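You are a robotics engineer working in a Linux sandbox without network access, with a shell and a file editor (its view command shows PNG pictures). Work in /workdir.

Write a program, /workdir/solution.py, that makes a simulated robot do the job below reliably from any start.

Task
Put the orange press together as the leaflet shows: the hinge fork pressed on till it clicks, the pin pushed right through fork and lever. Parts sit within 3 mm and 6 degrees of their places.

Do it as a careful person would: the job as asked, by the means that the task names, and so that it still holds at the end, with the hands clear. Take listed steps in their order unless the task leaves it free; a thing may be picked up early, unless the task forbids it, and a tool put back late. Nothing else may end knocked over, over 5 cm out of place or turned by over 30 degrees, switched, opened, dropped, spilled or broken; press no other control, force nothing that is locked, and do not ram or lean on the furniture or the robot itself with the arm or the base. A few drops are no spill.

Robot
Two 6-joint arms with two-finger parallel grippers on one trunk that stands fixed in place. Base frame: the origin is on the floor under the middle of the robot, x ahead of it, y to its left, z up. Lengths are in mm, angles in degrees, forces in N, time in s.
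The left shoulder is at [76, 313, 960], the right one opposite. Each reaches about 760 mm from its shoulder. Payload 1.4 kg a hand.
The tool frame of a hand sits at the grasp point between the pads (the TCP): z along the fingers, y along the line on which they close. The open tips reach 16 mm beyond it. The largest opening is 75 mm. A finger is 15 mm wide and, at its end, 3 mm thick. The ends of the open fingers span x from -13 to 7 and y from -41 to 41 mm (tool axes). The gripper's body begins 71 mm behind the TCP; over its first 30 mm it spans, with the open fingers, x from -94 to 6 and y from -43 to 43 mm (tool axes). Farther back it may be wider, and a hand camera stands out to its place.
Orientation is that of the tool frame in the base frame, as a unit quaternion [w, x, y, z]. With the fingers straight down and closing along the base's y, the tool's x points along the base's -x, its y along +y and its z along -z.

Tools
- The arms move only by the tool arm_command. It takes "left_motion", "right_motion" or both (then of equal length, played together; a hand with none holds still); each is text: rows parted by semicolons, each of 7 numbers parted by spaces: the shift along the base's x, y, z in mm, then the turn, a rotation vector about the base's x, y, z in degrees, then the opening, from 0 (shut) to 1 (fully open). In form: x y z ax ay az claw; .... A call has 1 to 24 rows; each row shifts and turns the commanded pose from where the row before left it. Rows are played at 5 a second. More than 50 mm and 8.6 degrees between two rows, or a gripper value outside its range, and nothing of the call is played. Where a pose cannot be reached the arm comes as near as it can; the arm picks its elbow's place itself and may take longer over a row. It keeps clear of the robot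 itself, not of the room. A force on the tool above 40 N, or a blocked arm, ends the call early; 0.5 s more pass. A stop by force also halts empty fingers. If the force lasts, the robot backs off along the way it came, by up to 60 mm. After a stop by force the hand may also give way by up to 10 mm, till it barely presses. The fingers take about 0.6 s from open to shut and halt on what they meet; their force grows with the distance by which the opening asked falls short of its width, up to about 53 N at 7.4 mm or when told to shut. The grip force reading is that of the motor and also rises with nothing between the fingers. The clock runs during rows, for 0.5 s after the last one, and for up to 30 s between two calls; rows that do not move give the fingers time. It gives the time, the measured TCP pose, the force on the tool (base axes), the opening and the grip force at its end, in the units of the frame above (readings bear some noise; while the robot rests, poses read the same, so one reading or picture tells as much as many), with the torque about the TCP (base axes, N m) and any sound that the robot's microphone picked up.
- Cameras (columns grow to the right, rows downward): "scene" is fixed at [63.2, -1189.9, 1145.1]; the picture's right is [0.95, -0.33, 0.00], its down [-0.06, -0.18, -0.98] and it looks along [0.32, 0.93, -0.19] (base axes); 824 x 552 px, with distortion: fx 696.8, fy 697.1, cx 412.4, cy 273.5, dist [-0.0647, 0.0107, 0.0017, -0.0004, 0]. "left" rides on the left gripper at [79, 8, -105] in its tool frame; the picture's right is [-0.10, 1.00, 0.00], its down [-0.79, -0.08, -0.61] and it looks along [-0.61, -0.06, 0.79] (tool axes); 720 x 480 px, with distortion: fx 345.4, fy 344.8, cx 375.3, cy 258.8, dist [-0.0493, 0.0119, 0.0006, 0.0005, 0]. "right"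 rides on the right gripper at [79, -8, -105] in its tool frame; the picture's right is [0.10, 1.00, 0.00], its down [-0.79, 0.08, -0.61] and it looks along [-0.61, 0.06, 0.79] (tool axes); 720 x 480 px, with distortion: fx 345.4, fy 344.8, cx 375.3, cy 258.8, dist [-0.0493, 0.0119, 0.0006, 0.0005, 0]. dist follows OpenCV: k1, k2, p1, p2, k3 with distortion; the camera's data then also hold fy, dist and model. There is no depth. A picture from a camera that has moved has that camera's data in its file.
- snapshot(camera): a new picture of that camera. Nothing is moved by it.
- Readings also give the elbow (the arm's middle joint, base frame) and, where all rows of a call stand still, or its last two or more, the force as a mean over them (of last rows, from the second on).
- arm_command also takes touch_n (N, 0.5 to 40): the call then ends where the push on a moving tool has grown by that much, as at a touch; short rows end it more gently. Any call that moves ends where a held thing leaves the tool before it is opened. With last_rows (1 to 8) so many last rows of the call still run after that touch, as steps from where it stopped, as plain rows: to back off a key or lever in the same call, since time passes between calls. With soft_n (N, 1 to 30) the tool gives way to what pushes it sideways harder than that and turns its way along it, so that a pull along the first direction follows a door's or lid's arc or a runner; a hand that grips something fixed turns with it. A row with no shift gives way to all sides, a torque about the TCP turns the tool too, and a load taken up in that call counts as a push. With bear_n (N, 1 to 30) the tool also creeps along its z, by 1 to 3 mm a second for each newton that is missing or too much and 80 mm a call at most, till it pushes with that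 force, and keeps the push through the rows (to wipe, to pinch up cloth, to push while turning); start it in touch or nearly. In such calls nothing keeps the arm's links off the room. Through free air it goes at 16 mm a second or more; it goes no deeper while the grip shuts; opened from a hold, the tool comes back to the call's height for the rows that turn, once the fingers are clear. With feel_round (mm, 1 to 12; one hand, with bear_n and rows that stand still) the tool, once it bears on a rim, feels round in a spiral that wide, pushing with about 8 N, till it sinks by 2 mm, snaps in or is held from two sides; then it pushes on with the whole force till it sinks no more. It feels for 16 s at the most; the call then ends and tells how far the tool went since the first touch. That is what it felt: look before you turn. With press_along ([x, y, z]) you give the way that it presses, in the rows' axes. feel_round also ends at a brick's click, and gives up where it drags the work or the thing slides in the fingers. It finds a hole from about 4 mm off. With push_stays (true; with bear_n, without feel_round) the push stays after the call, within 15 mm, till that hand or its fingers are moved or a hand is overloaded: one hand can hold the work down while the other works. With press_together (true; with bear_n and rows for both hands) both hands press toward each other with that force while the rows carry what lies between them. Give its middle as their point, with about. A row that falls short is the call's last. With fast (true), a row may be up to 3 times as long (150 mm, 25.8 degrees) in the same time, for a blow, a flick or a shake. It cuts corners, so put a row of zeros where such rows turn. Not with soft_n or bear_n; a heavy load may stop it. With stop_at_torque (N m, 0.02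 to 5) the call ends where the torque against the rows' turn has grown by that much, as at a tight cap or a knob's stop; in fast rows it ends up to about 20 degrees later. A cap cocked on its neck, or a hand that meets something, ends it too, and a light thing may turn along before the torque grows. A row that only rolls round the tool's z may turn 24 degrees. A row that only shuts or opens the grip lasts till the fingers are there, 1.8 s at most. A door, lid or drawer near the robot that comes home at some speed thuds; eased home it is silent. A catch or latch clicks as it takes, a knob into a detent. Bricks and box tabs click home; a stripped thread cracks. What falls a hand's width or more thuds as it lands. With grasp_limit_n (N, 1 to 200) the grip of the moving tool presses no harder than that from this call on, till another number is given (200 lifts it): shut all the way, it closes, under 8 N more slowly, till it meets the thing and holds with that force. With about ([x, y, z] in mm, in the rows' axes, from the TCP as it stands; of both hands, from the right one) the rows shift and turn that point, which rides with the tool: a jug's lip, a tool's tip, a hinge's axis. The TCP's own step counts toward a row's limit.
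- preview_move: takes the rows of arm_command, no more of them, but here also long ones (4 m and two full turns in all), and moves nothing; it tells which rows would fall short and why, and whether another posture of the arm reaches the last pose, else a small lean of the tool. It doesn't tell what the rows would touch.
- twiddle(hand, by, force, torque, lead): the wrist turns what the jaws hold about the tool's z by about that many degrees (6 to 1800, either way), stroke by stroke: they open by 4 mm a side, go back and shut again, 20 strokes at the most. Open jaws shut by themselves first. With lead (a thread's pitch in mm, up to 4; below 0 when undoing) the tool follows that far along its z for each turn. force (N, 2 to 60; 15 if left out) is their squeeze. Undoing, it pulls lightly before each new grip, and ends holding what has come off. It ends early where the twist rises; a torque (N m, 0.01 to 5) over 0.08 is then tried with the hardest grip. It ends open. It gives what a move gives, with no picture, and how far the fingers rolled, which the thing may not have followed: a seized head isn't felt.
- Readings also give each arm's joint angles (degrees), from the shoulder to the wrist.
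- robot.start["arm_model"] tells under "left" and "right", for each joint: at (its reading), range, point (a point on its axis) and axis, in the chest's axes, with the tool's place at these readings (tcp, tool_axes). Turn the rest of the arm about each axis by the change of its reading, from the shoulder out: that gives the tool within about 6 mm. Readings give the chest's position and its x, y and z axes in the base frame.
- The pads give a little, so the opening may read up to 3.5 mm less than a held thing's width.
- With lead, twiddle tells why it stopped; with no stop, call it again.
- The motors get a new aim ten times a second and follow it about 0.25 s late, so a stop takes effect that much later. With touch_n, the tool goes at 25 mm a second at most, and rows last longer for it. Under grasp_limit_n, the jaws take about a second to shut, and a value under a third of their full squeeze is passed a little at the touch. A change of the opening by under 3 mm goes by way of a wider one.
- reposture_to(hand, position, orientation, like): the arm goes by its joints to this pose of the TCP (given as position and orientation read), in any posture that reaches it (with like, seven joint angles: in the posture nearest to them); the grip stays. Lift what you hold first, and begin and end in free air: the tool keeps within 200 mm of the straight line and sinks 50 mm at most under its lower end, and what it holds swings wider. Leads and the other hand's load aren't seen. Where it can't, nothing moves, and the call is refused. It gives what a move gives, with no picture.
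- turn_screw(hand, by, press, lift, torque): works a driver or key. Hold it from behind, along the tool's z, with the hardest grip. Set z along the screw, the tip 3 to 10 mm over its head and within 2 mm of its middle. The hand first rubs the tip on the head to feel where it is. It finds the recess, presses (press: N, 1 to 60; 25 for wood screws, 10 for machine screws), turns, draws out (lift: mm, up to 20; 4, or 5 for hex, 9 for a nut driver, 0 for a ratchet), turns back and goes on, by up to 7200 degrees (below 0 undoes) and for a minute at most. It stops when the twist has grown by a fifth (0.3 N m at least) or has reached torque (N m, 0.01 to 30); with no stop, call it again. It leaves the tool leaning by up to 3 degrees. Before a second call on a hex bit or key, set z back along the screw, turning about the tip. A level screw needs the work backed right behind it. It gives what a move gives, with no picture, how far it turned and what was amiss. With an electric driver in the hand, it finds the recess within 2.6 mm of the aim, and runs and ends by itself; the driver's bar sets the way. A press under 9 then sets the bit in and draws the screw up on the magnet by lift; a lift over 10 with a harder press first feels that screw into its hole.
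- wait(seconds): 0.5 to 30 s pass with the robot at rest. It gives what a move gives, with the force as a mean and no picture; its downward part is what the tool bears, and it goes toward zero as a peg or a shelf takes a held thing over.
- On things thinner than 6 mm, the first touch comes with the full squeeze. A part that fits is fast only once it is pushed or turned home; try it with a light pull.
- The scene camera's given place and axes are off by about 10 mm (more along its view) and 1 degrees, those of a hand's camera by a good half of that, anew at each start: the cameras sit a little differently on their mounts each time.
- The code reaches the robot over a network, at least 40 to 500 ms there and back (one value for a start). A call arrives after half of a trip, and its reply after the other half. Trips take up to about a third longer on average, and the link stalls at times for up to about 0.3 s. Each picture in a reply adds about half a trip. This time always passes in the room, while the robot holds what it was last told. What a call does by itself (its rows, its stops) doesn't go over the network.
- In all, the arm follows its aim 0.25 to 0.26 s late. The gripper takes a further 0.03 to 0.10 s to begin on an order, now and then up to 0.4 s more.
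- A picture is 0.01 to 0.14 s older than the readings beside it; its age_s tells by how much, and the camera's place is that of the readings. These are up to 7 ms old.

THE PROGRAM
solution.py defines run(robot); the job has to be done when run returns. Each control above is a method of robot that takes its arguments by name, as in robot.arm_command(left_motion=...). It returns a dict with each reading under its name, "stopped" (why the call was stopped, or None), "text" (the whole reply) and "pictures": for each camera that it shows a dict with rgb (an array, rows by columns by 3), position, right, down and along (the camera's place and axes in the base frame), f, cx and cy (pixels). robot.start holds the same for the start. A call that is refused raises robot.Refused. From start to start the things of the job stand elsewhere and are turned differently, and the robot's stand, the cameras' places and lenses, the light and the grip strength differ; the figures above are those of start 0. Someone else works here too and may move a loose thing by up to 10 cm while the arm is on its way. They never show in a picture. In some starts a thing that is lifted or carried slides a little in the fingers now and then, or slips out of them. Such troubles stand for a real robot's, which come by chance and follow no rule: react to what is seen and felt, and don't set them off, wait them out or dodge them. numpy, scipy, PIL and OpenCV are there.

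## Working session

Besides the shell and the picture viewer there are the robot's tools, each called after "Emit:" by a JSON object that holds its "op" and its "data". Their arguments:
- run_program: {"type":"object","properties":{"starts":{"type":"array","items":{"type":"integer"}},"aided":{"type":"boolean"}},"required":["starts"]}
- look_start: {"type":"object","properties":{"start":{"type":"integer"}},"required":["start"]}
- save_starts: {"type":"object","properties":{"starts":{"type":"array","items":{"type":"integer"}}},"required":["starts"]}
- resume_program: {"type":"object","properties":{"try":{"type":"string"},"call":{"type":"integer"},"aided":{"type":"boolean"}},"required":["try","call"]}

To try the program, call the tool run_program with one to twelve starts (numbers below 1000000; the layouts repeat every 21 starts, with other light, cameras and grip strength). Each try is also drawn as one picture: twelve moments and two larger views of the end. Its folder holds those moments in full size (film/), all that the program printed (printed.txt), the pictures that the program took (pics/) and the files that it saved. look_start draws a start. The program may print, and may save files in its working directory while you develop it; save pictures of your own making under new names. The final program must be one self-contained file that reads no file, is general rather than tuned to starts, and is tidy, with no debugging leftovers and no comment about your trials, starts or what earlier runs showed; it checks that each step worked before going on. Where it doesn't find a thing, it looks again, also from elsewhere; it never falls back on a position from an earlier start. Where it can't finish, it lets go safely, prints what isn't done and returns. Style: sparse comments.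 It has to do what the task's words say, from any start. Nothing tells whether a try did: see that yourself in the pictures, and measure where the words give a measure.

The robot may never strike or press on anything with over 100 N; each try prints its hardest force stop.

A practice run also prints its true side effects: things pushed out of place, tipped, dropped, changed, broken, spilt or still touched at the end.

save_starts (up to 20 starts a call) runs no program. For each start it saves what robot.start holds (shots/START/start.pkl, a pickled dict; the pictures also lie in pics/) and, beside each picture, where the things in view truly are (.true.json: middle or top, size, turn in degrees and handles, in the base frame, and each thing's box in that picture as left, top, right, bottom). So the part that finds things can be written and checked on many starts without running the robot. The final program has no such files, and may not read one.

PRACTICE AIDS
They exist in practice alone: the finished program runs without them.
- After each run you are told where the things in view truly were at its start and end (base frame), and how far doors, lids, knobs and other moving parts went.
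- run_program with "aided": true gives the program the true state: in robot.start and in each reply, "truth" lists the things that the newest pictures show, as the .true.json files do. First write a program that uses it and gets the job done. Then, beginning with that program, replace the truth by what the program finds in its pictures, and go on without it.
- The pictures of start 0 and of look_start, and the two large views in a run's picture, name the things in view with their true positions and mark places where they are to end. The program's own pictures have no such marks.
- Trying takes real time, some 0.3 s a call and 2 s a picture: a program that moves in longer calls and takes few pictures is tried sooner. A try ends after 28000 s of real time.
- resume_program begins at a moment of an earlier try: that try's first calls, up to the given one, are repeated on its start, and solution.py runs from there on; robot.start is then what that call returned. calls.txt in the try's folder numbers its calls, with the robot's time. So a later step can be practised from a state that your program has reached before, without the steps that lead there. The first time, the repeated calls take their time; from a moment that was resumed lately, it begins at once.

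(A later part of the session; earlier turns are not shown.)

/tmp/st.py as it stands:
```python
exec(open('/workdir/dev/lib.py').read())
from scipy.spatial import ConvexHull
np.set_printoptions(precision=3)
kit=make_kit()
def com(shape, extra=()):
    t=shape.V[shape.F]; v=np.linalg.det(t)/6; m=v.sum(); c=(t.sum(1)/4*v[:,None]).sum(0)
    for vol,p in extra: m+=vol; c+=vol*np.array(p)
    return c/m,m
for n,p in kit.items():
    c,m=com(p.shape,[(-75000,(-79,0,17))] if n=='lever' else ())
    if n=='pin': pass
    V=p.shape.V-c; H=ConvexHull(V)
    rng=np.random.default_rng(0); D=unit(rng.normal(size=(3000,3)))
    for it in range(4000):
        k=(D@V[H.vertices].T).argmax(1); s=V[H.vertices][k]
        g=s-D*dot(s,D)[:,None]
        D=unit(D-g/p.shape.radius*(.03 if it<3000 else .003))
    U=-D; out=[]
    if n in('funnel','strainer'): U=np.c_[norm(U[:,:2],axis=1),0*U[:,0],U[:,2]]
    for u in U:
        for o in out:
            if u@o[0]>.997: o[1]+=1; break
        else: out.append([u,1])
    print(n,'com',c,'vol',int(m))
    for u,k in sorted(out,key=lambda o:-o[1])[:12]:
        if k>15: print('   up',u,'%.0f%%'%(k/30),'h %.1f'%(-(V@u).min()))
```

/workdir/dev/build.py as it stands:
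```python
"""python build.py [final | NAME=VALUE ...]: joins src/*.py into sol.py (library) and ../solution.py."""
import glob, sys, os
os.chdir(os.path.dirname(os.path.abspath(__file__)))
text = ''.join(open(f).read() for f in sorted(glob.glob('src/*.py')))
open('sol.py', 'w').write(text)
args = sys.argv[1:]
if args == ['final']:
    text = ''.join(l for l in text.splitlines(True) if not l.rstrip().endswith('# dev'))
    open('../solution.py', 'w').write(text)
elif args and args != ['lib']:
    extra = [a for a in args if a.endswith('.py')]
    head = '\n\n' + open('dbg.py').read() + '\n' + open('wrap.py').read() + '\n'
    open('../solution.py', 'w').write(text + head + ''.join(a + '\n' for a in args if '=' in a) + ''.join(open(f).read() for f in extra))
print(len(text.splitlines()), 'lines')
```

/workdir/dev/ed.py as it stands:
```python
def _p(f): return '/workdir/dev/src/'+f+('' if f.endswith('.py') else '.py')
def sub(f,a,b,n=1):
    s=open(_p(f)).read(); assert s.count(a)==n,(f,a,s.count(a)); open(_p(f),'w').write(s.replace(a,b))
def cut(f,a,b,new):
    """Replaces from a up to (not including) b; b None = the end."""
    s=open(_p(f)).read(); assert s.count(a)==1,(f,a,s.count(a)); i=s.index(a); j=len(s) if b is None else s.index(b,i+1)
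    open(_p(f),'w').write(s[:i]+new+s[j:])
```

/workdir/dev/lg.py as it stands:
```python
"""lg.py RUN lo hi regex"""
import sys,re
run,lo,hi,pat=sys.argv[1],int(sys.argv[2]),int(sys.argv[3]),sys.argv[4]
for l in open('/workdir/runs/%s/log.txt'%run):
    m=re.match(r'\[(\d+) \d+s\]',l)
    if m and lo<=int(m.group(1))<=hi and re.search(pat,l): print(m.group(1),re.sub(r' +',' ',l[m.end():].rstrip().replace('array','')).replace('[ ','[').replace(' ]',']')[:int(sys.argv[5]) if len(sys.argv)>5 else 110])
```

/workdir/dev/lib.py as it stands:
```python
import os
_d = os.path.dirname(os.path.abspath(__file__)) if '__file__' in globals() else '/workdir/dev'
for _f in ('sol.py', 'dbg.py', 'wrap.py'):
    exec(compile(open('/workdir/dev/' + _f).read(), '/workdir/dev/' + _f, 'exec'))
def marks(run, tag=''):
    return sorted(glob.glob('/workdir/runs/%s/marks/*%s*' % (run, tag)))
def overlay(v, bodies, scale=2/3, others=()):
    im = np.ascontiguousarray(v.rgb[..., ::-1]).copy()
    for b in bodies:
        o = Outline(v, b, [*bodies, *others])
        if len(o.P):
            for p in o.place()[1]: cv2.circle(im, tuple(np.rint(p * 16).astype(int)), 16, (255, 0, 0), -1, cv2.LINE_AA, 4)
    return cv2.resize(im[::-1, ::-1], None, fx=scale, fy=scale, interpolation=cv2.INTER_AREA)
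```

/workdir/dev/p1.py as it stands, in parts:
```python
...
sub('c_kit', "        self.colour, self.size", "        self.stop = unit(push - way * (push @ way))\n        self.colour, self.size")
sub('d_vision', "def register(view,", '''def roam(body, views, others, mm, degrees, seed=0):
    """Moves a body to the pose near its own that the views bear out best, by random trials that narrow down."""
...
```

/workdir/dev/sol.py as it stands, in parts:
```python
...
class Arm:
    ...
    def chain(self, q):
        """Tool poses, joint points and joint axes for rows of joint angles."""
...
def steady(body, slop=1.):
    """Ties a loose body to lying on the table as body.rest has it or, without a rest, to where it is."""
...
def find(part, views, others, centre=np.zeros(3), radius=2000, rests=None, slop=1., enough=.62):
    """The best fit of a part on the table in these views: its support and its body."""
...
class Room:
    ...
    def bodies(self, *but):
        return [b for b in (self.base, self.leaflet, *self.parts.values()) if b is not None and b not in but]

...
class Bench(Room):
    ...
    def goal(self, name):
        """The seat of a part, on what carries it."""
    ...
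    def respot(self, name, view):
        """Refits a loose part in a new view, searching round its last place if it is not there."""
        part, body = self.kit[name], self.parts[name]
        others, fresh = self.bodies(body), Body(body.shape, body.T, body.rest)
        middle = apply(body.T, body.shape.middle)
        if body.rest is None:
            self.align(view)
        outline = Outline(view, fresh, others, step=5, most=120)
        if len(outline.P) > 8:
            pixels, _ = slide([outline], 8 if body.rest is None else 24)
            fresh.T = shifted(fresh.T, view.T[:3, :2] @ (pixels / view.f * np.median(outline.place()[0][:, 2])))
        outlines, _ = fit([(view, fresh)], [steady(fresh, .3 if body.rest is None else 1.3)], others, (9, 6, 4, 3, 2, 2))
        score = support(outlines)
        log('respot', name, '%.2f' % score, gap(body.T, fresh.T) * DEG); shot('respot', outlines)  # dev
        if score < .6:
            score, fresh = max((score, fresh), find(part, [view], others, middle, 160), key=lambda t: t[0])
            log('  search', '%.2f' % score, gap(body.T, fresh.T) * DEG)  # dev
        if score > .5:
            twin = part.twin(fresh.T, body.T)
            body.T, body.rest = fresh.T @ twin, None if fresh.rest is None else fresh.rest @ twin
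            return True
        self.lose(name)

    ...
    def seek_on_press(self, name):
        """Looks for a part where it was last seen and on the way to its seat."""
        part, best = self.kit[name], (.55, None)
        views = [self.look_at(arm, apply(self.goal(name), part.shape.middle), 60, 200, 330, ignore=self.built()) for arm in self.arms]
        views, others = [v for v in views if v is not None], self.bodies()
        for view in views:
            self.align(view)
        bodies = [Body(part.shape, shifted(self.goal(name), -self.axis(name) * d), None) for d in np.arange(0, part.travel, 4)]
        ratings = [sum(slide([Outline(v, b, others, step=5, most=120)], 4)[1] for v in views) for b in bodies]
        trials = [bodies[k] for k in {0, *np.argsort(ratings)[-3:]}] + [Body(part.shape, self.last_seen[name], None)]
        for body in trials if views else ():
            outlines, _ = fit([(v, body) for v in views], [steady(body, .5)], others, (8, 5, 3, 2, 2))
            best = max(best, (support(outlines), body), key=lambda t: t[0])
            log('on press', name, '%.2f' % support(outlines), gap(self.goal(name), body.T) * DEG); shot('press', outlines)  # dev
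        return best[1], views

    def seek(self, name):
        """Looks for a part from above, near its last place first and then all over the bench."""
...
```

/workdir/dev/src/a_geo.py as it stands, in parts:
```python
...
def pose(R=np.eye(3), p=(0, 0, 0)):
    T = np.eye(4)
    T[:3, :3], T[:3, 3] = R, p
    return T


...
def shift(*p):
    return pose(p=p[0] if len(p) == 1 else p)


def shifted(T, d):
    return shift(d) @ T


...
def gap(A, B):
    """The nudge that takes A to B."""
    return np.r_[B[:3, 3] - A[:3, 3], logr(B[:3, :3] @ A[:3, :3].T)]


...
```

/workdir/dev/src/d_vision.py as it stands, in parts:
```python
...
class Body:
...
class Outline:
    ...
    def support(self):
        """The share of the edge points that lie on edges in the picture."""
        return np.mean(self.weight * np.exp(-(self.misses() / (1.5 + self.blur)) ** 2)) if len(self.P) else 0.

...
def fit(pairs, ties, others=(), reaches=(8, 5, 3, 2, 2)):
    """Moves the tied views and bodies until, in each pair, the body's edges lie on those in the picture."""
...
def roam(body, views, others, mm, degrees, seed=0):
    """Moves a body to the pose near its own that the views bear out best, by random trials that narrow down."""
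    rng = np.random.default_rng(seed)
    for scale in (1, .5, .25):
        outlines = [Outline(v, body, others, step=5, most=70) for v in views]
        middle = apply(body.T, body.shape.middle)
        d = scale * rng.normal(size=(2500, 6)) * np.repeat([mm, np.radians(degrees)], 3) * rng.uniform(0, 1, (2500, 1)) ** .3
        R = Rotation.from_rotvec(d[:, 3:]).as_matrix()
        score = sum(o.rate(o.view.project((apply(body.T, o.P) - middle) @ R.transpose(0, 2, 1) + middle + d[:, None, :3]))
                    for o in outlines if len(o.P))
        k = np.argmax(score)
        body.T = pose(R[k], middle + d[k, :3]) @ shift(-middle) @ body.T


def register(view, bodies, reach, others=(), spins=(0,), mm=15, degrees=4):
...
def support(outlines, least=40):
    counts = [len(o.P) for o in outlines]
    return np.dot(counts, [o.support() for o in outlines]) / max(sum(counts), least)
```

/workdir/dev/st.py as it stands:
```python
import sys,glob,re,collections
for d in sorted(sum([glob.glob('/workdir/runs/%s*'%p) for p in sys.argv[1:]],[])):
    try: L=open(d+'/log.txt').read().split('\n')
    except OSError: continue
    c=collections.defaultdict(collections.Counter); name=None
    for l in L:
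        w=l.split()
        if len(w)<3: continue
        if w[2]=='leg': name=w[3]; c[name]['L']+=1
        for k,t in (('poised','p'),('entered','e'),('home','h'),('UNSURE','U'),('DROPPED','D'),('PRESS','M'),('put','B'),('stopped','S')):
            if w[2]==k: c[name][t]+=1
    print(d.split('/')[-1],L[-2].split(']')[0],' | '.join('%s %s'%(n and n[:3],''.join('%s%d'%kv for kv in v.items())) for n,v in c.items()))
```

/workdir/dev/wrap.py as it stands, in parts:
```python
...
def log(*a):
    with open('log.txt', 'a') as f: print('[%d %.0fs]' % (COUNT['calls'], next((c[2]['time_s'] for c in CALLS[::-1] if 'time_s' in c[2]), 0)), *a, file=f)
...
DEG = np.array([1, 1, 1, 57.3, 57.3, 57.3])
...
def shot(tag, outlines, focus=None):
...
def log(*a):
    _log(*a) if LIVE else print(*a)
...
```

```bash
cd /workdir/dev && cp -r src old/src_v5 && cat > p3.py <<'EOF'
from ed import *
cut('i_parts', "        trials = [bodies[k] for k in {0,", "        return best[1], views", '''        trials = [bodies[k] for k in {0, *np.argsort(ratings)[-3:]}] + [Body(part.shape, self.last_seen[name], None)]
        starts = [self.goal(name), shifted(self.goal(name), 10 * Z), self.last_seen[name]] * 2
        roamed = (roam(Body(part.shape, T, None), views, others, 7, 4, seed) for seed, T in enumerate(starts) if best[0] < .7)
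        for body in chain(trials, roamed) if views else ():
            outlines, _ = fit([(v, body) for v in views], [steady(body, .5)], others, (8, 5, 3, 2, 2))
            best = max(best, (support(outlines), body), key=lambda t: t[0])
            log('on press', name, '%.2f' % support(outlines), gap(self.goal(name), body.T) * DEG); shot('press', outlines)  # dev
''')
sub('d_vision', "        body.T = pose(R[k], middle + d[k, :3]) @ shift(-middle) @ body.T\n", "        body.T = pose(R[k], middle + d[k, :3]) @ shift(-middle) @ body.T\n    return body\n")
sub('i_parts', """            score, fresh = max((score, fresh), find(part, [view], others, middle, 160), key=lambda t: t[0])
""", """            searched = find(part, [view], others, middle, 160)
            score, fresh = searched if searched[0] > score + .08 * (score > .5) else (score, fresh)
""")
EOF
python p3.py; head -20 src/a_geo.py
```

```text
"""Assembles the orange press: sleeve, ring bracket, funnel, strainer, fork, lever, pin."""
from contextlib import suppress
from functools import cached_property, lru_cache

import cv2
import numpy as np
from scipy.optimize import least_squares
from scipy.spatial import cKDTree
from scipy.spatial.transform import Rotation

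X, Y, Z = np.eye(3)
norm, inv = np.linalg.norm, np.linalg.inv


# ---------------------------------------------------------------- geometry

def rotv(v):
    return cv2.Rodrigues(np.array(v, float))[0]
```

```bash
cd /workdir/dev && python - <<'EOF'
from ed import *
sub('a_geo', "from functools import cached_property, lru_cache\n", "from functools import cached_property, lru_cache\nfrom itertools import chain\n")
EOF
python build.py dev && python -c "
import ast;ast.parse(open('/workdir/solution.py').read())"; python -m pyflakes sol.py 2>/dev/null | head
```

```text
2021 lines
```

Emit:
{"op": "run_program", "data": {"starts": [88,98,12,37,17,18,20,33]}}

```text
start 88: the program ran to its end; ended at 747 s after 470 calls; force stops 0; side effects: none; picture: runs/022_start88/film.png
truly, at the start (base frame, mm): column sleeve middle [344.0, -228.0, 777.0], turned -133.0 degrees; ring bracket middle [717.0, -207.0, 757.0], turned -47.0 degrees; juice funnel middle [573.0, 373.0, 771.0], turned 165.0 degrees; cone strainer middle [438.0, 373.0, 765.0], turned -95.0 degrees; press lever middle [470.0, 235.0, 774.0], turned 178.0 degrees; hinge pin middle [443.0, -114.0, 749.0], turned 174.0 degrees; hinge fork middle [446.0, -249.0, 768.0], turned 67.0 degrees; clay griddle middle [440.0, -430.0, 755.0], turned -70.0 degrees; brazier base middle [491.0, -635.0, 799.0], turned -90.0 degrees; banana leaf tamale middle [240.0, 816.0, 760.0], turned 2.0 degrees; corn husk tamale middle [310.0, 816.0, 760.0], turned 1.0 degrees; banana leaf tamale middle [378.0, 816.0, 760.0], turned 2.0 degrees; pot frame middle [625.0, -410.0, 750.0], turned -90.0 degrees; corn husk tamale middle [450.0, 816.0, 760.0], turned -1.0 degrees
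truly, at the end (base frame, mm): column sleeve middle [565.0, -11.0, 793.0], turned -89.0 degrees; ring bracket middle [565.0, 46.0, 846.0], turned -90.0 degrees; juice funnel middle [565.0, 70.0, 835.0], turned -127.0 degrees; cone strainer middle [566.0, 71.0, 866.0], turned -85.0 degrees; press lever middle [568.0, 81.0, 895.0], turned -92.0 degrees; hinge pin middle [556.0, -10.0, 907.0], turned -90.0 degrees; hinge fork middle [565.0, -13.0, 894.0], turned -91.0 degrees; clay griddle middle [440.0, -430.0, 755.0], turned -70.0 degrees; brazier base middle [491.0, -635.0, 799.0], turned -90.0 degrees; pot frame middle [625.0, -410.0, 750.0], turned -90.0 degrees; banana leaf tamale middle [240.0, 816.0, 760.0], turned 2.0 degrees
done
cpu 103 missing []

start 98: the program ran to its end; ended at 487 s after 254 calls; force stops 0; side effects: none; picture: runs/022_start98/film.png
truly, at the start (base frame, mm): column sleeve middle [412.0, -18.0, 777.0], turned -108.0 degrees; ring bracket middle [302.0, -324.0, 757.0], turned 173.0 degrees; juice funnel middle [654.0, -16.0, 771.0], turned -50.0 degrees; cone strainer middle [598.0, 232.0, 765.0], turned 7.0 degrees; press lever middle [470.0, 51.0, 774.0], turned 131.0 degrees; hinge pin middle [212.0, -170.0, 749.0], turned -106.0 degrees; hinge fork middle [334.0, -90.0, 768.0], turned 21.0 degrees; orange press base middle [437.0, -150.0, 812.0], turned -135.0 degrees; orange press leaflet middle [617.0, -300.0, 873.0], turned -135.0 degrees
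truly, at the end (base frame, mm): column sleeve middle [392.0, -195.0, 793.0], turned -45.0 degrees; ring bracket middle [432.0, -155.0, 846.0], turned -135.0 degrees; juice funnel middle [654.0, -16.0, 771.0], turned -50.0 degrees; cone strainer middle [598.0, 232.0, 765.0], turned 7.0 degrees; press lever middle [470.0, 51.0, 774.0], turned 131.0 degrees; hinge pin middle [212.0, -170.0, 749.0], turned -106.0 degrees; hinge fork middle [334.0, -90.0, 768.0], turned 21.0 degrees; pot frame middle [152.0, -520.0, 750.0], turned -135.0 degrees; orange press leaflet middle [617.0, -300.0, 873.0], turned -135.0 degrees; orange press base middle [437.0, -150.0, 812.0], turned -135.0 degrees
STUCK the funnel cannot be reached
cpu 65 missing ['funnel', 'strainer', 'fork', 'lever', 'pin']

start 12: the program ran to its end; ended at 754 s after 393 calls; force stops 0; side effects: none; picture: runs/022_start12/film.png
truly, at the start (base frame, mm): column sleeve middle [398.0, -265.0, 777.0], turned 67.0 degrees; ring bracket middle [575.0, -198.0, 757.0], turned 177.0 degrees; juice funnel middle [566.0, 333.0, 771.0], turned 163.0 degrees; cone strainer middle [418.0, 324.0, 765.0], turned 35.0 degrees; press lever middle [449.0, 204.0, 774.0], turned -175.0 degrees; hinge pin middle [388.0, -13.0, 749.0], turned -1.0 degrees; hinge fork middle [455.0, -174.0, 768.0], turned -29.0 degrees; banana leaf tamale middle [240.0, 816.0, 760.0], turned 2.0 degrees; corn husk tamale middle [310.0, 816.0, 760.0], turned 1.0 degrees; orange press base middle [565.0, 52.0, 812.0], turned -90.0 degrees; banana leaf tamale middle [378.0, 816.0, 760.0], turned 2.0 degrees; clay griddle middle [440.0, -430.0, 755.0], turned -70.0 degrees; corn husk tamale middle [450.0, 816.0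, 760.0], turned -1.0 degrees
truly, at the end (base frame, mm): column sleeve middle [565.0, -10.0, 793.0], turned 1.0 degrees; ring bracket middle [565.0, 46.0, 846.0], turned -90.0 degrees; juice funnel middle [564.0, 70.0, 835.0], turned 161.0 degrees; cone strainer middle [563.0, 70.0, 866.0], turned -14.0 degrees; press lever middle [564.0, 81.0, 895.0], turned -90.0 degrees; hinge pin middle [557.0, -10.0, 907.0], turned -90.0 degrees; hinge fork middle [565.0, -13.0, 894.0], turned -90.0 degrees; clay griddle middle [440.0, -430.0, 755.0], turned -70.0 degrees; brazier base middle [491.0, -635.0, 799.0], turned -90.0 degrees; pot frame middle [625.0, -410.0, 750.0], turned -90.0 degrees
done
cpu 88 missing []

start 37: the program ran to its end; ended at 680 s after 422 calls; force stops 0; side effects: none; picture: runs/022_start37/film.png
truly, at the start (base frame, mm): column sleeve middle [367.0, -386.0, 777.0], turned -133.0 degrees; ring bracket middle [465.0, -328.0, 757.0], turned -84.0 degrees; juice funnel middle [532.0, 242.0, 771.0], turned -156.0 degrees; cone strainer middle [358.0, 255.0, 765.0], turned -107.0 degrees; press lever middle [403.0, 118.0, 774.0], turned -179.0 degrees; hinge pin middle [395.0, -85.0, 749.0], turned 47.0 degrees; hinge fork middle [359.0, -237.0, 768.0], turned 55.0 degrees; orange press base middle [515.0, -98.0, 812.0], turned -90.0 degrees; orange press leaflet middle [721.0, -60.0, 873.0], turned -94.0 degrees; clay griddle middle [390.0, -580.0, 755.0], turned -70.0 degrees
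truly, at the end (base frame, mm): column sleeve middle [515.0, -160.0, 793.0], turned -90.0 degrees; ring bracket middle [515.0, -104.0, 846.0], turned -90.0 degrees; juice funnel middle [514.0, -80.0, 835.0], turned -86.0 degrees; cone strainer middle [515.0, -81.0, 866.0], turned -94.0 degrees; press lever middle [517.0, -68.0, 894.0], turned -91.0 degrees; hinge pin middle [507.0, -160.0, 907.0], turned -91.0 degrees; hinge fork middle [515.0, -163.0, 894.0], turned -91.0 degrees; clay griddle middle [390.0, -580.0, 755.0], turned -70.0 degrees; banana leaf tamale middle [328.0, 666.0, 760.0], turned 2.0 degrees; corn husk tamale middle [260.0, 666.0, 760.0], turned 1.0 degrees; corn husk tamale middle [400.0, 666.0, 760.0], turned -1.0 degrees; pot frame middle [575.0, -560.0, 750.0], turned -90.0 degrees; tamale tray middle [295.0, 730.0, 746.0], turned 0.0 degrees; corn husk tamale middle [331.0, 796.0, 760.0], turned -1.0 degrees; brazier base middle [441.0, -785.0, 799.0], turned -90.0 degrees; banana leaf tamale middle [401.0, 796.0, 760.0], turned -2.0 degrees
done
cpu 94 missing []

start 17: the program ran to its end; ended at 620 s after 373 calls; force stops 0; side effects: none; picture: runs/022_start17/film.png
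truly, at the start (base frame, mm): column sleeve middle [308.0, 155.0, 777.0], turned 171.0 degrees; ring bracket middle [474.0, -183.0, 757.0], turned -109.0 degrees; juice funnel middle [514.0, 343.0, 771.0], turned 8.0 degrees; cone strainer middle [281.0, 349.0, 765.0], turned 107.0 degrees; press lever middle [477.0, 215.0, 774.0], turned 177.0 degrees; hinge pin middle [303.0, 18.0, 749.0], turned 24.0 degrees; hinge fork middle [323.0, -265.0, 768.0], turned 32.0 degrees; orange press base middle [465.0, 52.0, 812.0], turned -90.0 degrees; clay griddle middle [340.0, -430.0, 755.0], turned -70.0 degrees; orange press leaflet middle [710.0, 55.0, 873.0], turned -90.0 degrees; pot frame middle [525.0, -410.0, 750.0], turned -90.0 degrees
truly, at the end (base frame, mm): column sleeve middle [465.0, -10.0, 793.0], turned 90.0 degrees; ring bracket middle [465.0, 46.0, 846.0], turned -90.0 degrees; juice funnel middle [465.0, 71.0, 835.0], turned 32.0 degrees; cone strainer middle [465.0, 72.0, 866.0], turned 97.0 degrees; press lever middle [466.0, 81.0, 895.0], turned -90.0 degrees; hinge pin middle [456.0, -10.0, 907.0], turned -90.0 degrees; hinge fork middle [465.0, -13.0, 894.0], turned -90.0 degrees; clay griddle middle [340.0, -430.0, 755.0], turned -70.0 degrees; brazier base middle [391.0, -635.0, 799.0], turned -90.0 degrees; pot frame middle [525.0, -410.0, 750.0], turned -90.0 degrees
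done
cpu 104 missing []

start 18: the program ran to its end; ended at 713 s after 436 calls; force stops 0; side effects: none; picture: runs/022_start18/film.png
truly, at the start (base frame, mm): column sleeve middle [459.0, -175.0, 777.0], turned -95.0 degrees; ring bracket middle [628.0, -349.0, 757.0], turned -170.0 degrees; juice funnel middle [643.0, 287.0, 771.0], turned 57.0 degrees; cone strainer middle [443.0, 258.0, 765.0], turned -46.0 degrees; press lever middle [469.0, 119.0, 774.0], turned 175.0 degrees; hinge pin middle [473.0, -79.0, 749.0], turned 172.0 degrees; hinge fork middle [440.0, -264.0, 768.0], turned 111.0 degrees; clay griddle middle [440.0, -530.0, 755.0], turned -70.0 degrees; banana leaf tamale middle [240.0, 716.0, 760.0], turned 2.0 degrees; corn husk tamale middle [310.0, 716.0, 760.0], turned 1.0 degrees; banana leaf tamale middle [378.0, 716.0, 760.0], turned 2.0 degrees; corn husk tamale middle [450.0, 716.0, 760.0], turned -1.0 degrees; brazier base middle [491.0, -735.0, 799.0], turned -90.0 degrees; tamale tray middle [345.0, 780.0, 746.0], turned 0.0 degrees; pot frame middle [625.0, -510.0, 750.0], turned -90.0 degrees
truly, at the end (base frame, mm): column sleeve middle [565.0, -111.0, 793.0], turned 180.0 degrees; ring bracket middle [565.0, -54.0, 846.0], turned -90.0 degrees; juice funnel middle [564.0, -30.0, 835.0], turned 105.0 degrees; cone strainer middle [565.0, -31.0, 866.0], turned -116.0 degrees; press lever middle [564.0, -19.0, 894.0], turned -89.0 degrees; hinge pin middle [556.0, -110.0, 907.0], turned -90.0 degrees; hinge fork middle [565.0, -113.0, 894.0], turned -90.0 degrees; clay griddle middle [440.0, -530.0, 755.0], turned -70.0 degrees; corn husk tamale middle [450.0, 716.0, 760.0], turned -1.0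 degrees; pot frame middle [625.0, -510.0, 750.0], turned -90.0 degrees; brazier base middle [491.0, -735.0, 799.0], turned -90.0 degrees; tamale tray middle [345.0, 780.0, 746.0], turned 0.0 degrees
done
cpu 99 missing []

start 20: the program ran to its end; ended at 1027 s after 500 calls; force stops 0; side effects: none; picture: runs/022_start20/film.png
truly, at the start (base frame, mm): column sleeve middle [512.0, -117.0, 777.0], turned 115.0 degrees; ring bracket middle [540.0, -245.0, 757.0], turned 25.0 degrees; juice funnel middle [738.0, 292.0, 771.0], turned -122.0 degrees; cone strainer middle [457.0, 373.0, 765.0], turned -141.0 degrees; press lever middle [530.0, 203.0, 774.0], turned 32.0 degrees; hinge pin middle [462.0, -7.0, 749.0], turned 116.0 degrees; hinge fork middle [412.0, -303.0, 768.0], turned -36.0 degrees; clay griddle middle [490.0, -480.0, 755.0], turned -70.0 degrees; banana leaf tamale middle [290.0, 766.0, 760.0], turned 2.0 degrees; corn husk tamale middle [360.0, 766.0, 760.0], turned 1.0 degrees; banana leaf tamale middle [428.0, 766.0, 760.0], turned 2.0 degrees; brazier base middle [541.0, -685.0, 799.0], turned -90.0 degrees; corn husk tamale middle [500.0, 766.0, 760.0], turned -1.0 degrees; tamale tray middle [395.0, 830.0, 746.0], turned 0.0 degrees
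truly, at the end (base frame, mm): column sleeve middle [615.0, -61.0, 793.0], turned 90.0 degrees; ring bracket middle [615.0, -4.0, 846.0], turned -90.0 degrees; juice funnel middle [614.0, 20.0, 835.0], turned -137.0 degrees; cone strainer middle [614.0, 19.0, 866.0], turned -112.0 degrees; press lever middle [613.0, 32.0, 894.0], turned -89.0 degrees; hinge pin middle [606.0, -60.0, 907.0], turned -92.0 degrees; hinge fork middle [615.0, -63.0, 894.0], turned -90.0 degrees; clay griddle middle [490.0, -480.0, 755.0], turned -70.0 degrees; brazier base middle [541.0, -685.0, 799.0], turned -90.0 degrees; pot frame middle [675.0, -460.0, 750.0], turned -90.0 degrees
done
cpu 151 missing []

start 33: the program ran to its end; ended at 717 s after 403 calls; force stops 0; side effects: none; picture: runs/022_start33/film.png
truly, at the start (base frame, mm): column sleeve middle [398.0, -265.0, 777.0], turned 67.0 degrees; ring bracket middle [575.0, -198.0, 757.0], turned 177.0 degrees; juice funnel middle [566.0, 333.0, 771.0], turned 163.0 degrees; cone strainer middle [418.0, 324.0, 765.0], turned 35.0 degrees; press lever middle [449.0, 204.0, 774.0], turned -175.0 degrees; hinge pin middle [388.0, -13.0, 749.0], turned -1.0 degrees; hinge fork middle [455.0, -174.0, 768.0], turned -29.0 degrees; clay griddle middle [440.0, -430.0, 755.0], turned -70.0 degrees; brazier base middle [491.0, -635.0, 799.0], turned -90.0 degrees; banana leaf tamale middle [240.0, 816.0, 760.0], turned 2.0 degrees; corn husk tamale middle [310.0, 816.0, 760.0], turned 1.0 degrees; banana leaf tamale middle [378.0, 816.0, 760.0], turned 2.0 degrees; corn husk tamale middle [450.0, 816.0, 760.0], turned -1.0 degrees; pot frame middle [625.0, -410.0, 750.0], turned -90.0 degrees
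truly, at the end (base frame, mm): column sleeve middle [565.0, -10.0, 793.0], turned 0.0 degrees; ring bracket middle [565.0, 46.0, 846.0], turned -90.0 degrees; juice funnel middle [565.0, 70.0, 835.0], turned -153.0 degrees; cone strainer middle [564.0, 72.0, 866.0], turned -32.0 degrees; press lever middle [566.0, 81.0, 895.0], turned -90.0 degrees; hinge pin middle [557.0, -11.0, 907.0], turned -90.0 degrees; hinge fork middle [565.0, -13.0, 894.0], turned -90.0 degrees; clay griddle middle [440.0, -430.0, 755.0], turned -70.0 degrees; brazier base middle [491.0, -635.0, 799.0], turned -90.0 degrees; pot frame middle [625.0, -410.0, 750.0], turned -90.0 degrees
done
cpu 93 missing []
```

```bash
cd /workdir/dev && python st.py 022; tail -25 ../runs/022_start98/log.txt | cut -c1-220; ls ../runs/022_start98/marks
```

```text
022_start12 [391 740s sle L1p1e1h1 | rin L2p3e1h1 | fun L1p1e1h1 | str L1p1e1h1 | for L1p2e1h1 | lev L1p3e1h1 | pin L1p3e1h1
022_start17 [371 610s sle L1p1e1h1 | rin L1p3e1h2 | fun L1p3e1h1 | str L1p3e1h1 | for L2p1e1h1 | lev L1p1e1h1 | pin L1p1e1h1
022_start18 [434 702s sle L1p1e1h4 | rin L1p1e1h2 | fun L1p3e1h1 | str L1p3e1h1 | for L1p3e1h1 | lev L2p2e1h1 | pin L2p2e1h1
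022_start20 [498 1015s sle L1p1e1h1 | rin L2p1e1h2 | fun L3p3e1h1 | str L1p1e1h1 | for L1p1e1h1 | lev L2p1e1h1 | pin L4p5e2h1
022_start33 [401 705s sle L1p3e1h1 | rin L2p2e1h2 | fun L1p3e1h1 | str L1p1e1h1 | for L1p3e1h1 | lev L1p3e1h3 | pin L1p2e1h1
022_start37 [420 670s sle L1p2e1h1 | rin L1p3e1h1 | fun L1p3e1h1 | str L1p2e1h1 | for L1p1e1h1 | lev L2D1p3e1h1 | pin L2p2e1h1
022_start88 [468 736s sle L1p3e1h2 | rin L2p1e1h2 | fun L1p3e1h1 | str L1p3e1h1 | for L2p1e1h1 | lev L2D1p3e1h4 | pin L2D1p1e1h1
022_start98 [253 478s sle L1p8e3h1 | rin L2p4e2h8U1B1S1 | fun L1
[221 414s] poised 0.3 2.6 [-0.8 -0.3  0. ] 0.2
[222 416s] touch -0.7 [-0.2 -1.   0. ] [1.7 0.  4.4]
[223 418s] rub 0 -0.8 [-0.4 -0.6  0. ] [1.5 0.3 2. ]
[224 421s] rub 0.8 -1.1 [-1.3 -0.9  0. ] [0.  0.6 1.6]
[225 425s] rub 1.5 -8.1 [-3.4  0.7  0. ] [ 0.3  2.3 -1.6]
[227 425s] measure 0.96/178 0.92/65 0.89/457 0.84/76 0.92/45 0.91/428 [ 0.2  1.4 -0. ] [-0.3  0.1 -0.1]
[227 425s] entered 1.5 -7.7 [-1.3  2.1  0. ] 1.0 [ 0.3  2.3 -1.6]
[228 427s] slid 27.8 [-0.2  2.4  0. ] [ 0.   0.5 -1.4]
[229 429s] slid 7.7 [-0.7  2.6  0. ] [-0.4  0.5 -1.6]
[230 430s] slid 1.0 [-0.4  2.7  0. ] [-0.6  0.2 -0.1]
[233 432s] measure 0.87/286 0.90/39 0.89/406 0.91/98 0.94/26 0.89/312 [ 2.6 -0.5  1.1] [ 1.4 -0.4  0. ]
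[233 432s] home 0 0.0 1.3 [-0.3  1.5  0. ] 0.9 [-0.1  0.2  2.4] 
[238 437s] measure 0.90/236 0.87/27 0.88/431 0.90/116 0.98/25 0.89/333 [-0.4 -0.6  0.3] [ 0.6 -0.4  0.3]
[238 437s] seat? ring 0.9 [-0.4  1.   0. ] 0.9
[238 437s] seat? ring 0.9 [-0.4  1.   0. ] 0.9
[238 437s] seat? funnel -60.0 [236.9 -59.6   0. ] 1.8
[238 437s] leg funnel right hops 1 cost 1.4 grasp [  4.  -45.4  58.6] [-0.2  1.   0. ] [ 0.8  0.1 -0.6] 0.0 0.0
[242 451s] respot funnel 0.52 [ 0.8  0.8  2.7  0.8 -1.2 -6.3]
[242 451s]   search 0.52 [ 0.8  0.8  2.7  0.8 -1.2 -6.3]
[242 451s] take miss [-43.1  -6.6 -32.8  -0.7   0.6   0.8]
[247 460s] respot funnel 0.44 [-0.   3.2  1.2 -0.6  1.3  1.4]
[247 460s]   search 0.44 [-0.   3.2  1.2 -0.6  1.3  1.4]
[250 470s] seek funnel 0.64 (array([659.2, -25.4, 774.8]), array([0., 0., 1.]))
[253 478s] seek funnel 0.59 (array([ 837.3, -100.5,  770.2]), array([ 0.6, -0. ,  0.8]))
[253 478s] seat? funnel -61.2 [ 311.3 -234.9    0. ] 36.8
000_survey_c47.pkl
001_plan_sleeve_c47.pkl
002_hover_sleeve_c66.pkl
003_plan_sleeve_c146.pkl
004_plan_ring_c146.pkl
005_hover_ring_c161.pkl
006_plan_ring_c192.pkl
007_seek_ring_c194.pkl
008_hover_ring_c211.pkl
009_plan_ring_c238.pkl
010_plan_funnel_c238.pkl
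011_plan_funnel_c248.pkl
012_seek_funnel_c250.pkl
013_seek_funnel_c253.pkl
014_end_c253.pkl
```

View /workdir/runs/022_start98/film.png

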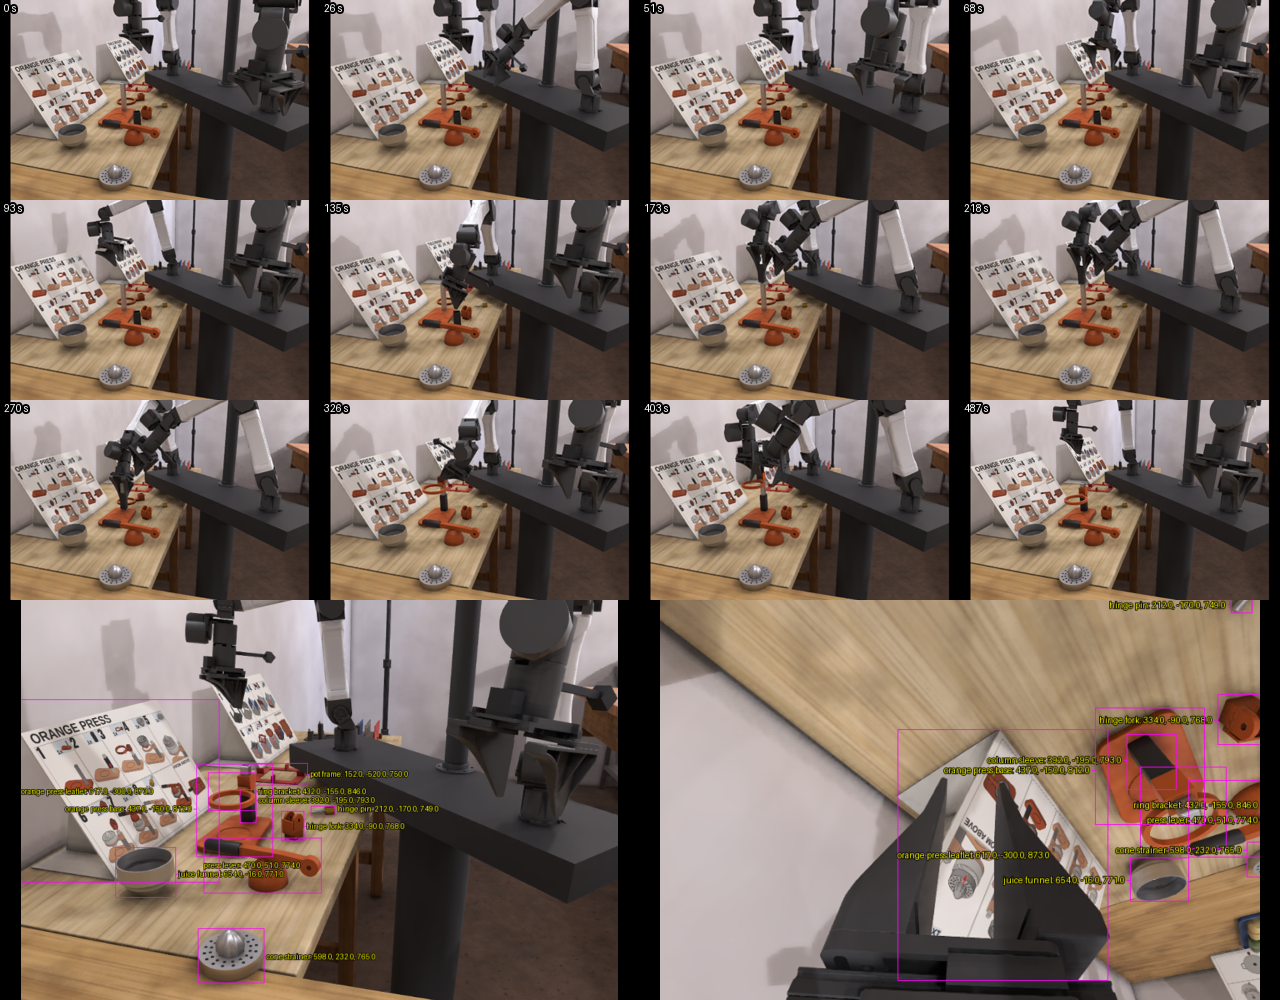

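```bash
cd /workdir/dev && cat sh.py; python sh.py 022_start98 240 254; ls ../runs/022_start98/pics | tail; grep -n "found" ../runs/022_start98/log.txt; python lg.py 022_start98 47 200 . 170 | head -120
```

```text
import sys,glob,cv2,numpy as np
run=sys.argv[1]; lo,hi=int(sys.argv[2]),int(sys.argv[3]); size=int(sys.argv[4]) if len(sys.argv)>4 else 350
tiles=[]
for f in sorted(glob.glob('/workdir/runs/%s/shots/*'%run)):
    if lo<=int(f.split('/')[-1].split('_')[0])<=hi:
        im=cv2.imread(f); tiles+=[cv2.resize(im[:,k:k+400],(size,size),interpolation=cv2.INTER_AREA) for k in range(0,im.shape[1],400)]
cols=min(1400//size,len(tiles))
while len(tiles)%cols: tiles.append(tiles[0]*0)
cv2.imwrite('/tmp/a.png',np.vstack([np.hstack(tiles[i:i+cols]) for i in range(0,len(tiles),cols)]))
277_left.json
277_left.png
282_right.json
282_right.png
287_right.json
287_right.png
290_right.json
290_right.png
294_right.json
294_right.png
1:[47 116s] found lever 0.51 [471.   53.1 776.4]
2:[47 116s] found ring 0.84 [ 296.3 -327.   754.7]
3:[47 116s] found funnel 0.65 [658.  -22.2 773.6]
4:[47 116s] found strainer 0.83 [596.2 227.1 763.4]
5:[47 116s] found sleeve 0.91 [411.2 -19.9 777.1]
6:[47 116s] found fork 0.90 [333.  -91.3 769.2]
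7:[47 116s] found pin 0.67 [ 210.4 -173.6  748.5]
47  found lever 0.51 [471. 53.1 776.4]
47  found ring 0.84 [296.3 -327. 754.7]
47  found funnel 0.65 [658. -22.2 773.6]
47  found strainer 0.83 [596.2 227.1 763.4]
47  found sleeve 0.91 [411.2 -19.9 777.1]
47  found fork 0.90 [333. -91.3 769.2]
47  found pin 0.67 [210.4 -173.6 748.5]
47  seat? sleeve -15.9 [138.3 113.7 0.] 27.5
47  leg sleeve right hops 1 cost 1.4 grasp [0. 2.6 58.6] [1. -0. 0.] [-0. -0.5 -0.9] 0.0 0.0
49  respot sleeve 0.94 [-5.2 0.7 1.3 1.8 -0.9 -1.3]
49  take miss [-31.9 4.8 -44.8 0.9 0.4 -2.3]
53  respot sleeve 0.96 [-1.2 -2.3 0.8 0.1 -0. 0.]
53  take miss [0.6 2.3 1.5 0.1 0.2 -0.]
57  respot sleeve 0.96 [-0.1 -0.3 0.4 -0. 0. 0.2]
57  take miss [2.2 -1.3 1.3 0.3 0. 0.1]
59  respot sleeve 0.91 [0.3 -0. 0.3 -0.1 -0.3 -0.3]
59  take miss [0.4 0.2 0.1 0.1 0.3 -0.3]
60  gripped 26.4 55.1
62  feel 0.92 [-0.6 -0.2 0.7 -0.4 0.5 -0.2]
65  feel 0.86 [0.1 0.1 -0. 0.2 -0. -0.1]
68  measure 0.83/192 0.87/166 0.95/245 0.06/64 [2.2 -4. -0.] [-1.2 0.2 -0.8]
68  skid [1.1 -0.5 0.] [1.2 -0.5 0.]
71  measure 0.81/161 0.86/164 0.95/230 0.17/64 [1. -1.3 -0.5] [-0. -0.2 0.8]
71  poised 0.5 2.6 [-2.2 -1.6 0.] 0.4
78  measure 0.81/155 0.86/161 0.94/230 0.16/67 [-0.2 0.9 0.8] [-0.1 -0.1 -0.2]
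78  poised 0.6 3.8 [-1.9 1.8 0.] 0.4
82  measure 0.82/156 0.87/164 0.95/230 0.14/65 [-0.1 0.5 0.] [0. 0. 0.2]
82  poised 0.6 3.5 [-0.9 0.8 0.] 0.1
83  touch -3.7 [0.1 0.7 0.] [1.3 0.7 0.8]
84  rub 0 -3.9 [-0.4 0.3 0.] [0.7 0.6 3.3]
85  rub 0.8 -4.0 [-0.2 0.8 0.] [0.3 0.2 4.7]
86  rub 1.5 -3.8 [0.5 -0.1 0.] [0.9 1.6 2.8]
87  rub 2.2 -4.3 [-3.7 0.5 0.] [-0.9 0.6 3.6]
88  rub 3 -4.4 [-6.4 -0.4 0.] [0.6 -0.2 2.9]
90  measure 0.79/164 0.92/157 0.95/223 0.12/63 [0.3 1.7 0.6] [-0.2 0.1 0.1]
90  entered 3 -3.8 [-4.9 0.8 0.] 2.0 [0.6 -0.2 2.9]
90  skid [1.1 -0.5 0.] [0.7 -1.5 0.]
96  measure 0.81/160 0.86/161 0.96/230 0.17/66 [1. -0.9 0.2] [-0.1 -0.3 0.1]
96  poised 0.5 3.0 [-2.6 -0.5 0.] 0.6
100  measure 0.82/159 0.86/161 0.96/228 0.13/66 [0.7 0.2 0.6] [0. -0.1 -0.1]
100  poised 0.4 2.2 [-1.3 0.6 0.] 0.3
104  measure 0.83/158 0.86/159 0.95/228 0.15/66 [1. 0.4 1.2] [-0.1 0. -0.3]
104  poised 0.5 3.4 [-0.4 1.3 0.] 0.4
105  touch -2.2 [0.6 0.8 0.] [-0.2 -0.9 2.1]
106  rub 0 -2.5 [0. 0.6 0.] [0. 0.1 3.5]
107  rub 0.8 -2.6 [-0.1 -0.1 0.] [1.5 -0.9 3.9]
108  rub 1.5 -2.8 [-0.5 0.2 0.] [0.5 1.3 3.7]
109  rub 2.2 -2.5 [-2.6 0.9 0.] [0.6 0.2 3.4]
110  rub 3 -2.6 [-6.8 0.4 0.] [0.7 1.2 4.6]
112  measure 0.86/165 0.94/155 0.95/223 0.15/63 [1.1 1. 0.7] [-0.1 0.4 0.2]
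112  entered 3 -1.8 [-5.4 2. 0.] 1.8 [0.7 1.2 4.6]
112  skid [1.1 -0.5 0.] [1.6 0.5 0.]
117  measure 0.86/158 0.89/163 0.95/232 0.21/66 [0. 0.8 0.] [0.2 -0.5 0.5]
117  poised 0.5 2.8 [-2.5 -1.4 0.] 0.6
124  measure 0.86/157 0.87/161 0.95/232 0.26/67 [0.7 0.8 0.6] [0.2 -0.4 0.5]
124  poised 0.3 3.3 [-1.5 -0.4 0.] 0.4
125  touch -1.9 [-0.1 -1.3 0.] [0.4 0.8 2.1]
126  rub 0 -2.3 [-0.5 -1. 0.] [-1.8 0. 1.2]
127  rub 0.8 -2.4 [-0.7 -1.7 0.] [-1.6 0.7 2.1]
128  rub 1.5 -2.4 [-1. -2. 0.] [1.2 0.5 4.7]
129  rub 2.2 -11.1 [-6.4 -1.6 0.] [2.9 1.6 0.]
131  measure 0.91/173 0.92/157 0.95/217 0.22/60 [2.4 0.5 1.] [-0. 0.1 -0.2]
131  entered 2.2 -10.1 [-4.9 -1.1 0.] 2.3 [2.9 1.6 0.]
132  slid 96.7 [-3.4 0.5 0.] [-0.9 -0.8 -0.3]
133  slid 79.5 [-4. 0.6 0.] [-2.5 -0.8 3.5]
134  slid 64.4 [-3.8 1.7 0.] [-3.8 -2.2 5.1]
135  slid 48.0 [-4.2 1.8 0.] [-4.5 -2.8 4.1]
136  slid 30.5 [-4.9 2.6 0.] [-3.5 -2.4 3.8]
137  slid 11.2 [-5.1 2.7 0.] [-3.7 -2.5 3.8]
138  slid 2.3 [-4.8 2.7 0.] [-4.2 -4.1 6.1]
141  measure 0.95/309 0.92/140 0.99/75 0.71/39 [4.7 2.9 0.6] [-0.9 -0.4 0.1]
141  home 0 0.0 0.6 [-0.8 0. 0.] 0.4 [-3.5 -2.2 6.9]
146  measure 0.93/269 0.92/132 0.98/91 0.76/81 [-0.5 1.5 1.6] [0.4 -0. 0.2]
146  seat? sleeve 0.5 [-0.8 -0. 0.] 0.2
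146  seat? sleeve 0.5 [-0.8 -0. 0.] 0.2
146  seat? ring -92.1 [-192.1 15.7 0.] 51.6
146  leg ring right hops 1 cost 2.1 grasp [0. -4.4 31.6] [1. 0. 0.] [0. 0.5 -0.9] 0.0 0.0
149  respot ring 0.94 [-11.3 -4.4 0.9 1.5 -1.1 -0.6]
149  take miss [29.3 -9.1 -54. 0.3 -1.7 -0.]
153  respot ring 0.94 [-1.9 -1.5 1.8 0.4 -0.2 -0.2]
153  take miss [-2.2 -2. 1.2 -0.5 0.6 -0.2]
156  respot ring 0.94 [-0.3 -0.6 -0.3 -0. -0.3 -0.2]
156  take miss [-0.3 -0.3 -0.9 -0. 0.3 -0.5]
157  gripped 29.5 55.4
159  feel 0.95 [-0.2 -0. 0.5 0.1 -0.1 0.5]
161  feel 0.87 [-0.3 0. -0.1 -0.1 0. 0.2]
162  measure 0.86/137 0.00/0 0.87/454 [1.3 0.2 -1.2]
162  skid [0.4 -0.6 0.] [0.7 -0.9 0.]
165  measure 0.91/117 0.00/0 0.87/453 [0.3 0.3 -0.7]
165  poised 0.4 2.3 [0.2 0.8 0.] 0.5
167  measure 0.93/115 0.00/0 0.88/454 [-0.2 0.4 -0.4]
167  poised 0.5 2.5 [-0.7 1.3 0.] 0.1
168  touch -5.8 [-0.3 2.3 0.] [0.5 -0.1 -0.5]
169  rub 0 -6.5 [-0.7 2.1 0.] [0.6 -0.3 3.5]
170  measure 0.80/138 0.00/0 0.88/430 [-0. 0.3 0.5]
170  entered 0 -6.0 [-0.2 1.7 0.] 0.2 [0.6 -0.3 3.5]
171  slid 48.9 [2.2 -5.7 0.] [-3.1 1.4 8.2]
173  measure 0.88/122 0.00/0 0.88/431 [-0.1 1.1 0.2]
173  home 0 1.0 49.3 [0.8 -0.5 0.] 0.6 [-0.7 0.4 2.7]
175  measure 0.86/123 0.00/0 0.88/432 [0.1 0.2 0.3]
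175  home 1 1.5 49.3 [0.6 -0.7 0.] 0.9 [0.4 0.6 4.2]
177  measure 0.87/122 0.00/0 0.88/432 [0.4 0.2 0.4]
177  home 2 2.0 49.1 [0.2 -0.9 0.] 1.2 [-1. 0.7 5.4]
179  measure 0.84/143 0.00/0 0.89/430 [-0.2 1. 0.8]
179  home 3 2.5 49.4 [-0.7 -1.5 0.] 1.8 [0.8 0.4 5.9]
181  measure 0.86/143 0.00/0 0.90/431 [-0.3 0.3 0.5]
181  home 4 3.0 49.4 [-1.8 -1.7 0.] 1.7 [-0.5 0.3 8.4]
183  measure 0.80/158 0.00/0 0.89/427 [-0.1 0.1 0.5]
183  home 5 3 49.5 [-2.7 -1.6 0.] 2.0 [0.8 2.5 10.5]
185  measure 0.84/157 0.00/1 0.89/437 [0.7 1.1 0.3]
185  home 6 3 49.6 [-2.3 -1.7 0.] 2.1 [-0.1 2.2 11.1]
185  UNSURE
186  put back
188  stopped right stopped in row 12 (right hand): the force on the tool changed by as much as was asked; the commanded pose now lies on the row's line, as far along as the t
189  anchor True (2.594309755537705, 0.5489670934087062)
194  seek ring 0.96 (([311.4, -326.5, 755.4]), ([-0., -0., 1.]))
194  seat? ring -92.8 [-180.1 5.6 0.] 52.0
194  leg ring right hops 1 cost 2.6 grasp [0. 1. 33.] [-1. -0. -0.] [0. 0. -1.] 0.0 0.0
197  respot ring 0.96 [0.5 1. 1.2 -1.1 0.7 -0.5]
197  take miss [-1.3 0.7 -54.9 -0.8 1.2 -0.6]
```

View /tmp/a.png

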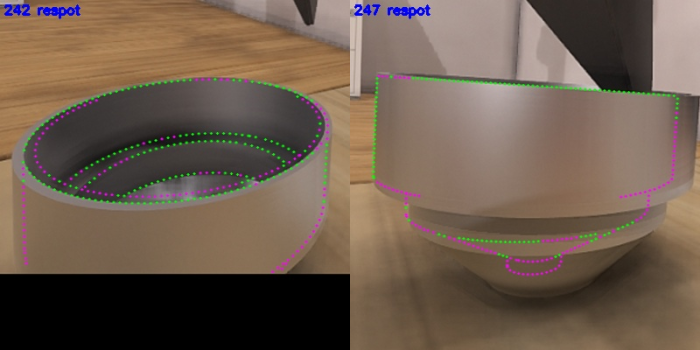

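```bash
cd /workdir/dev && python sh.py 022_start98 49 83 340
```

```text
(no output)
```

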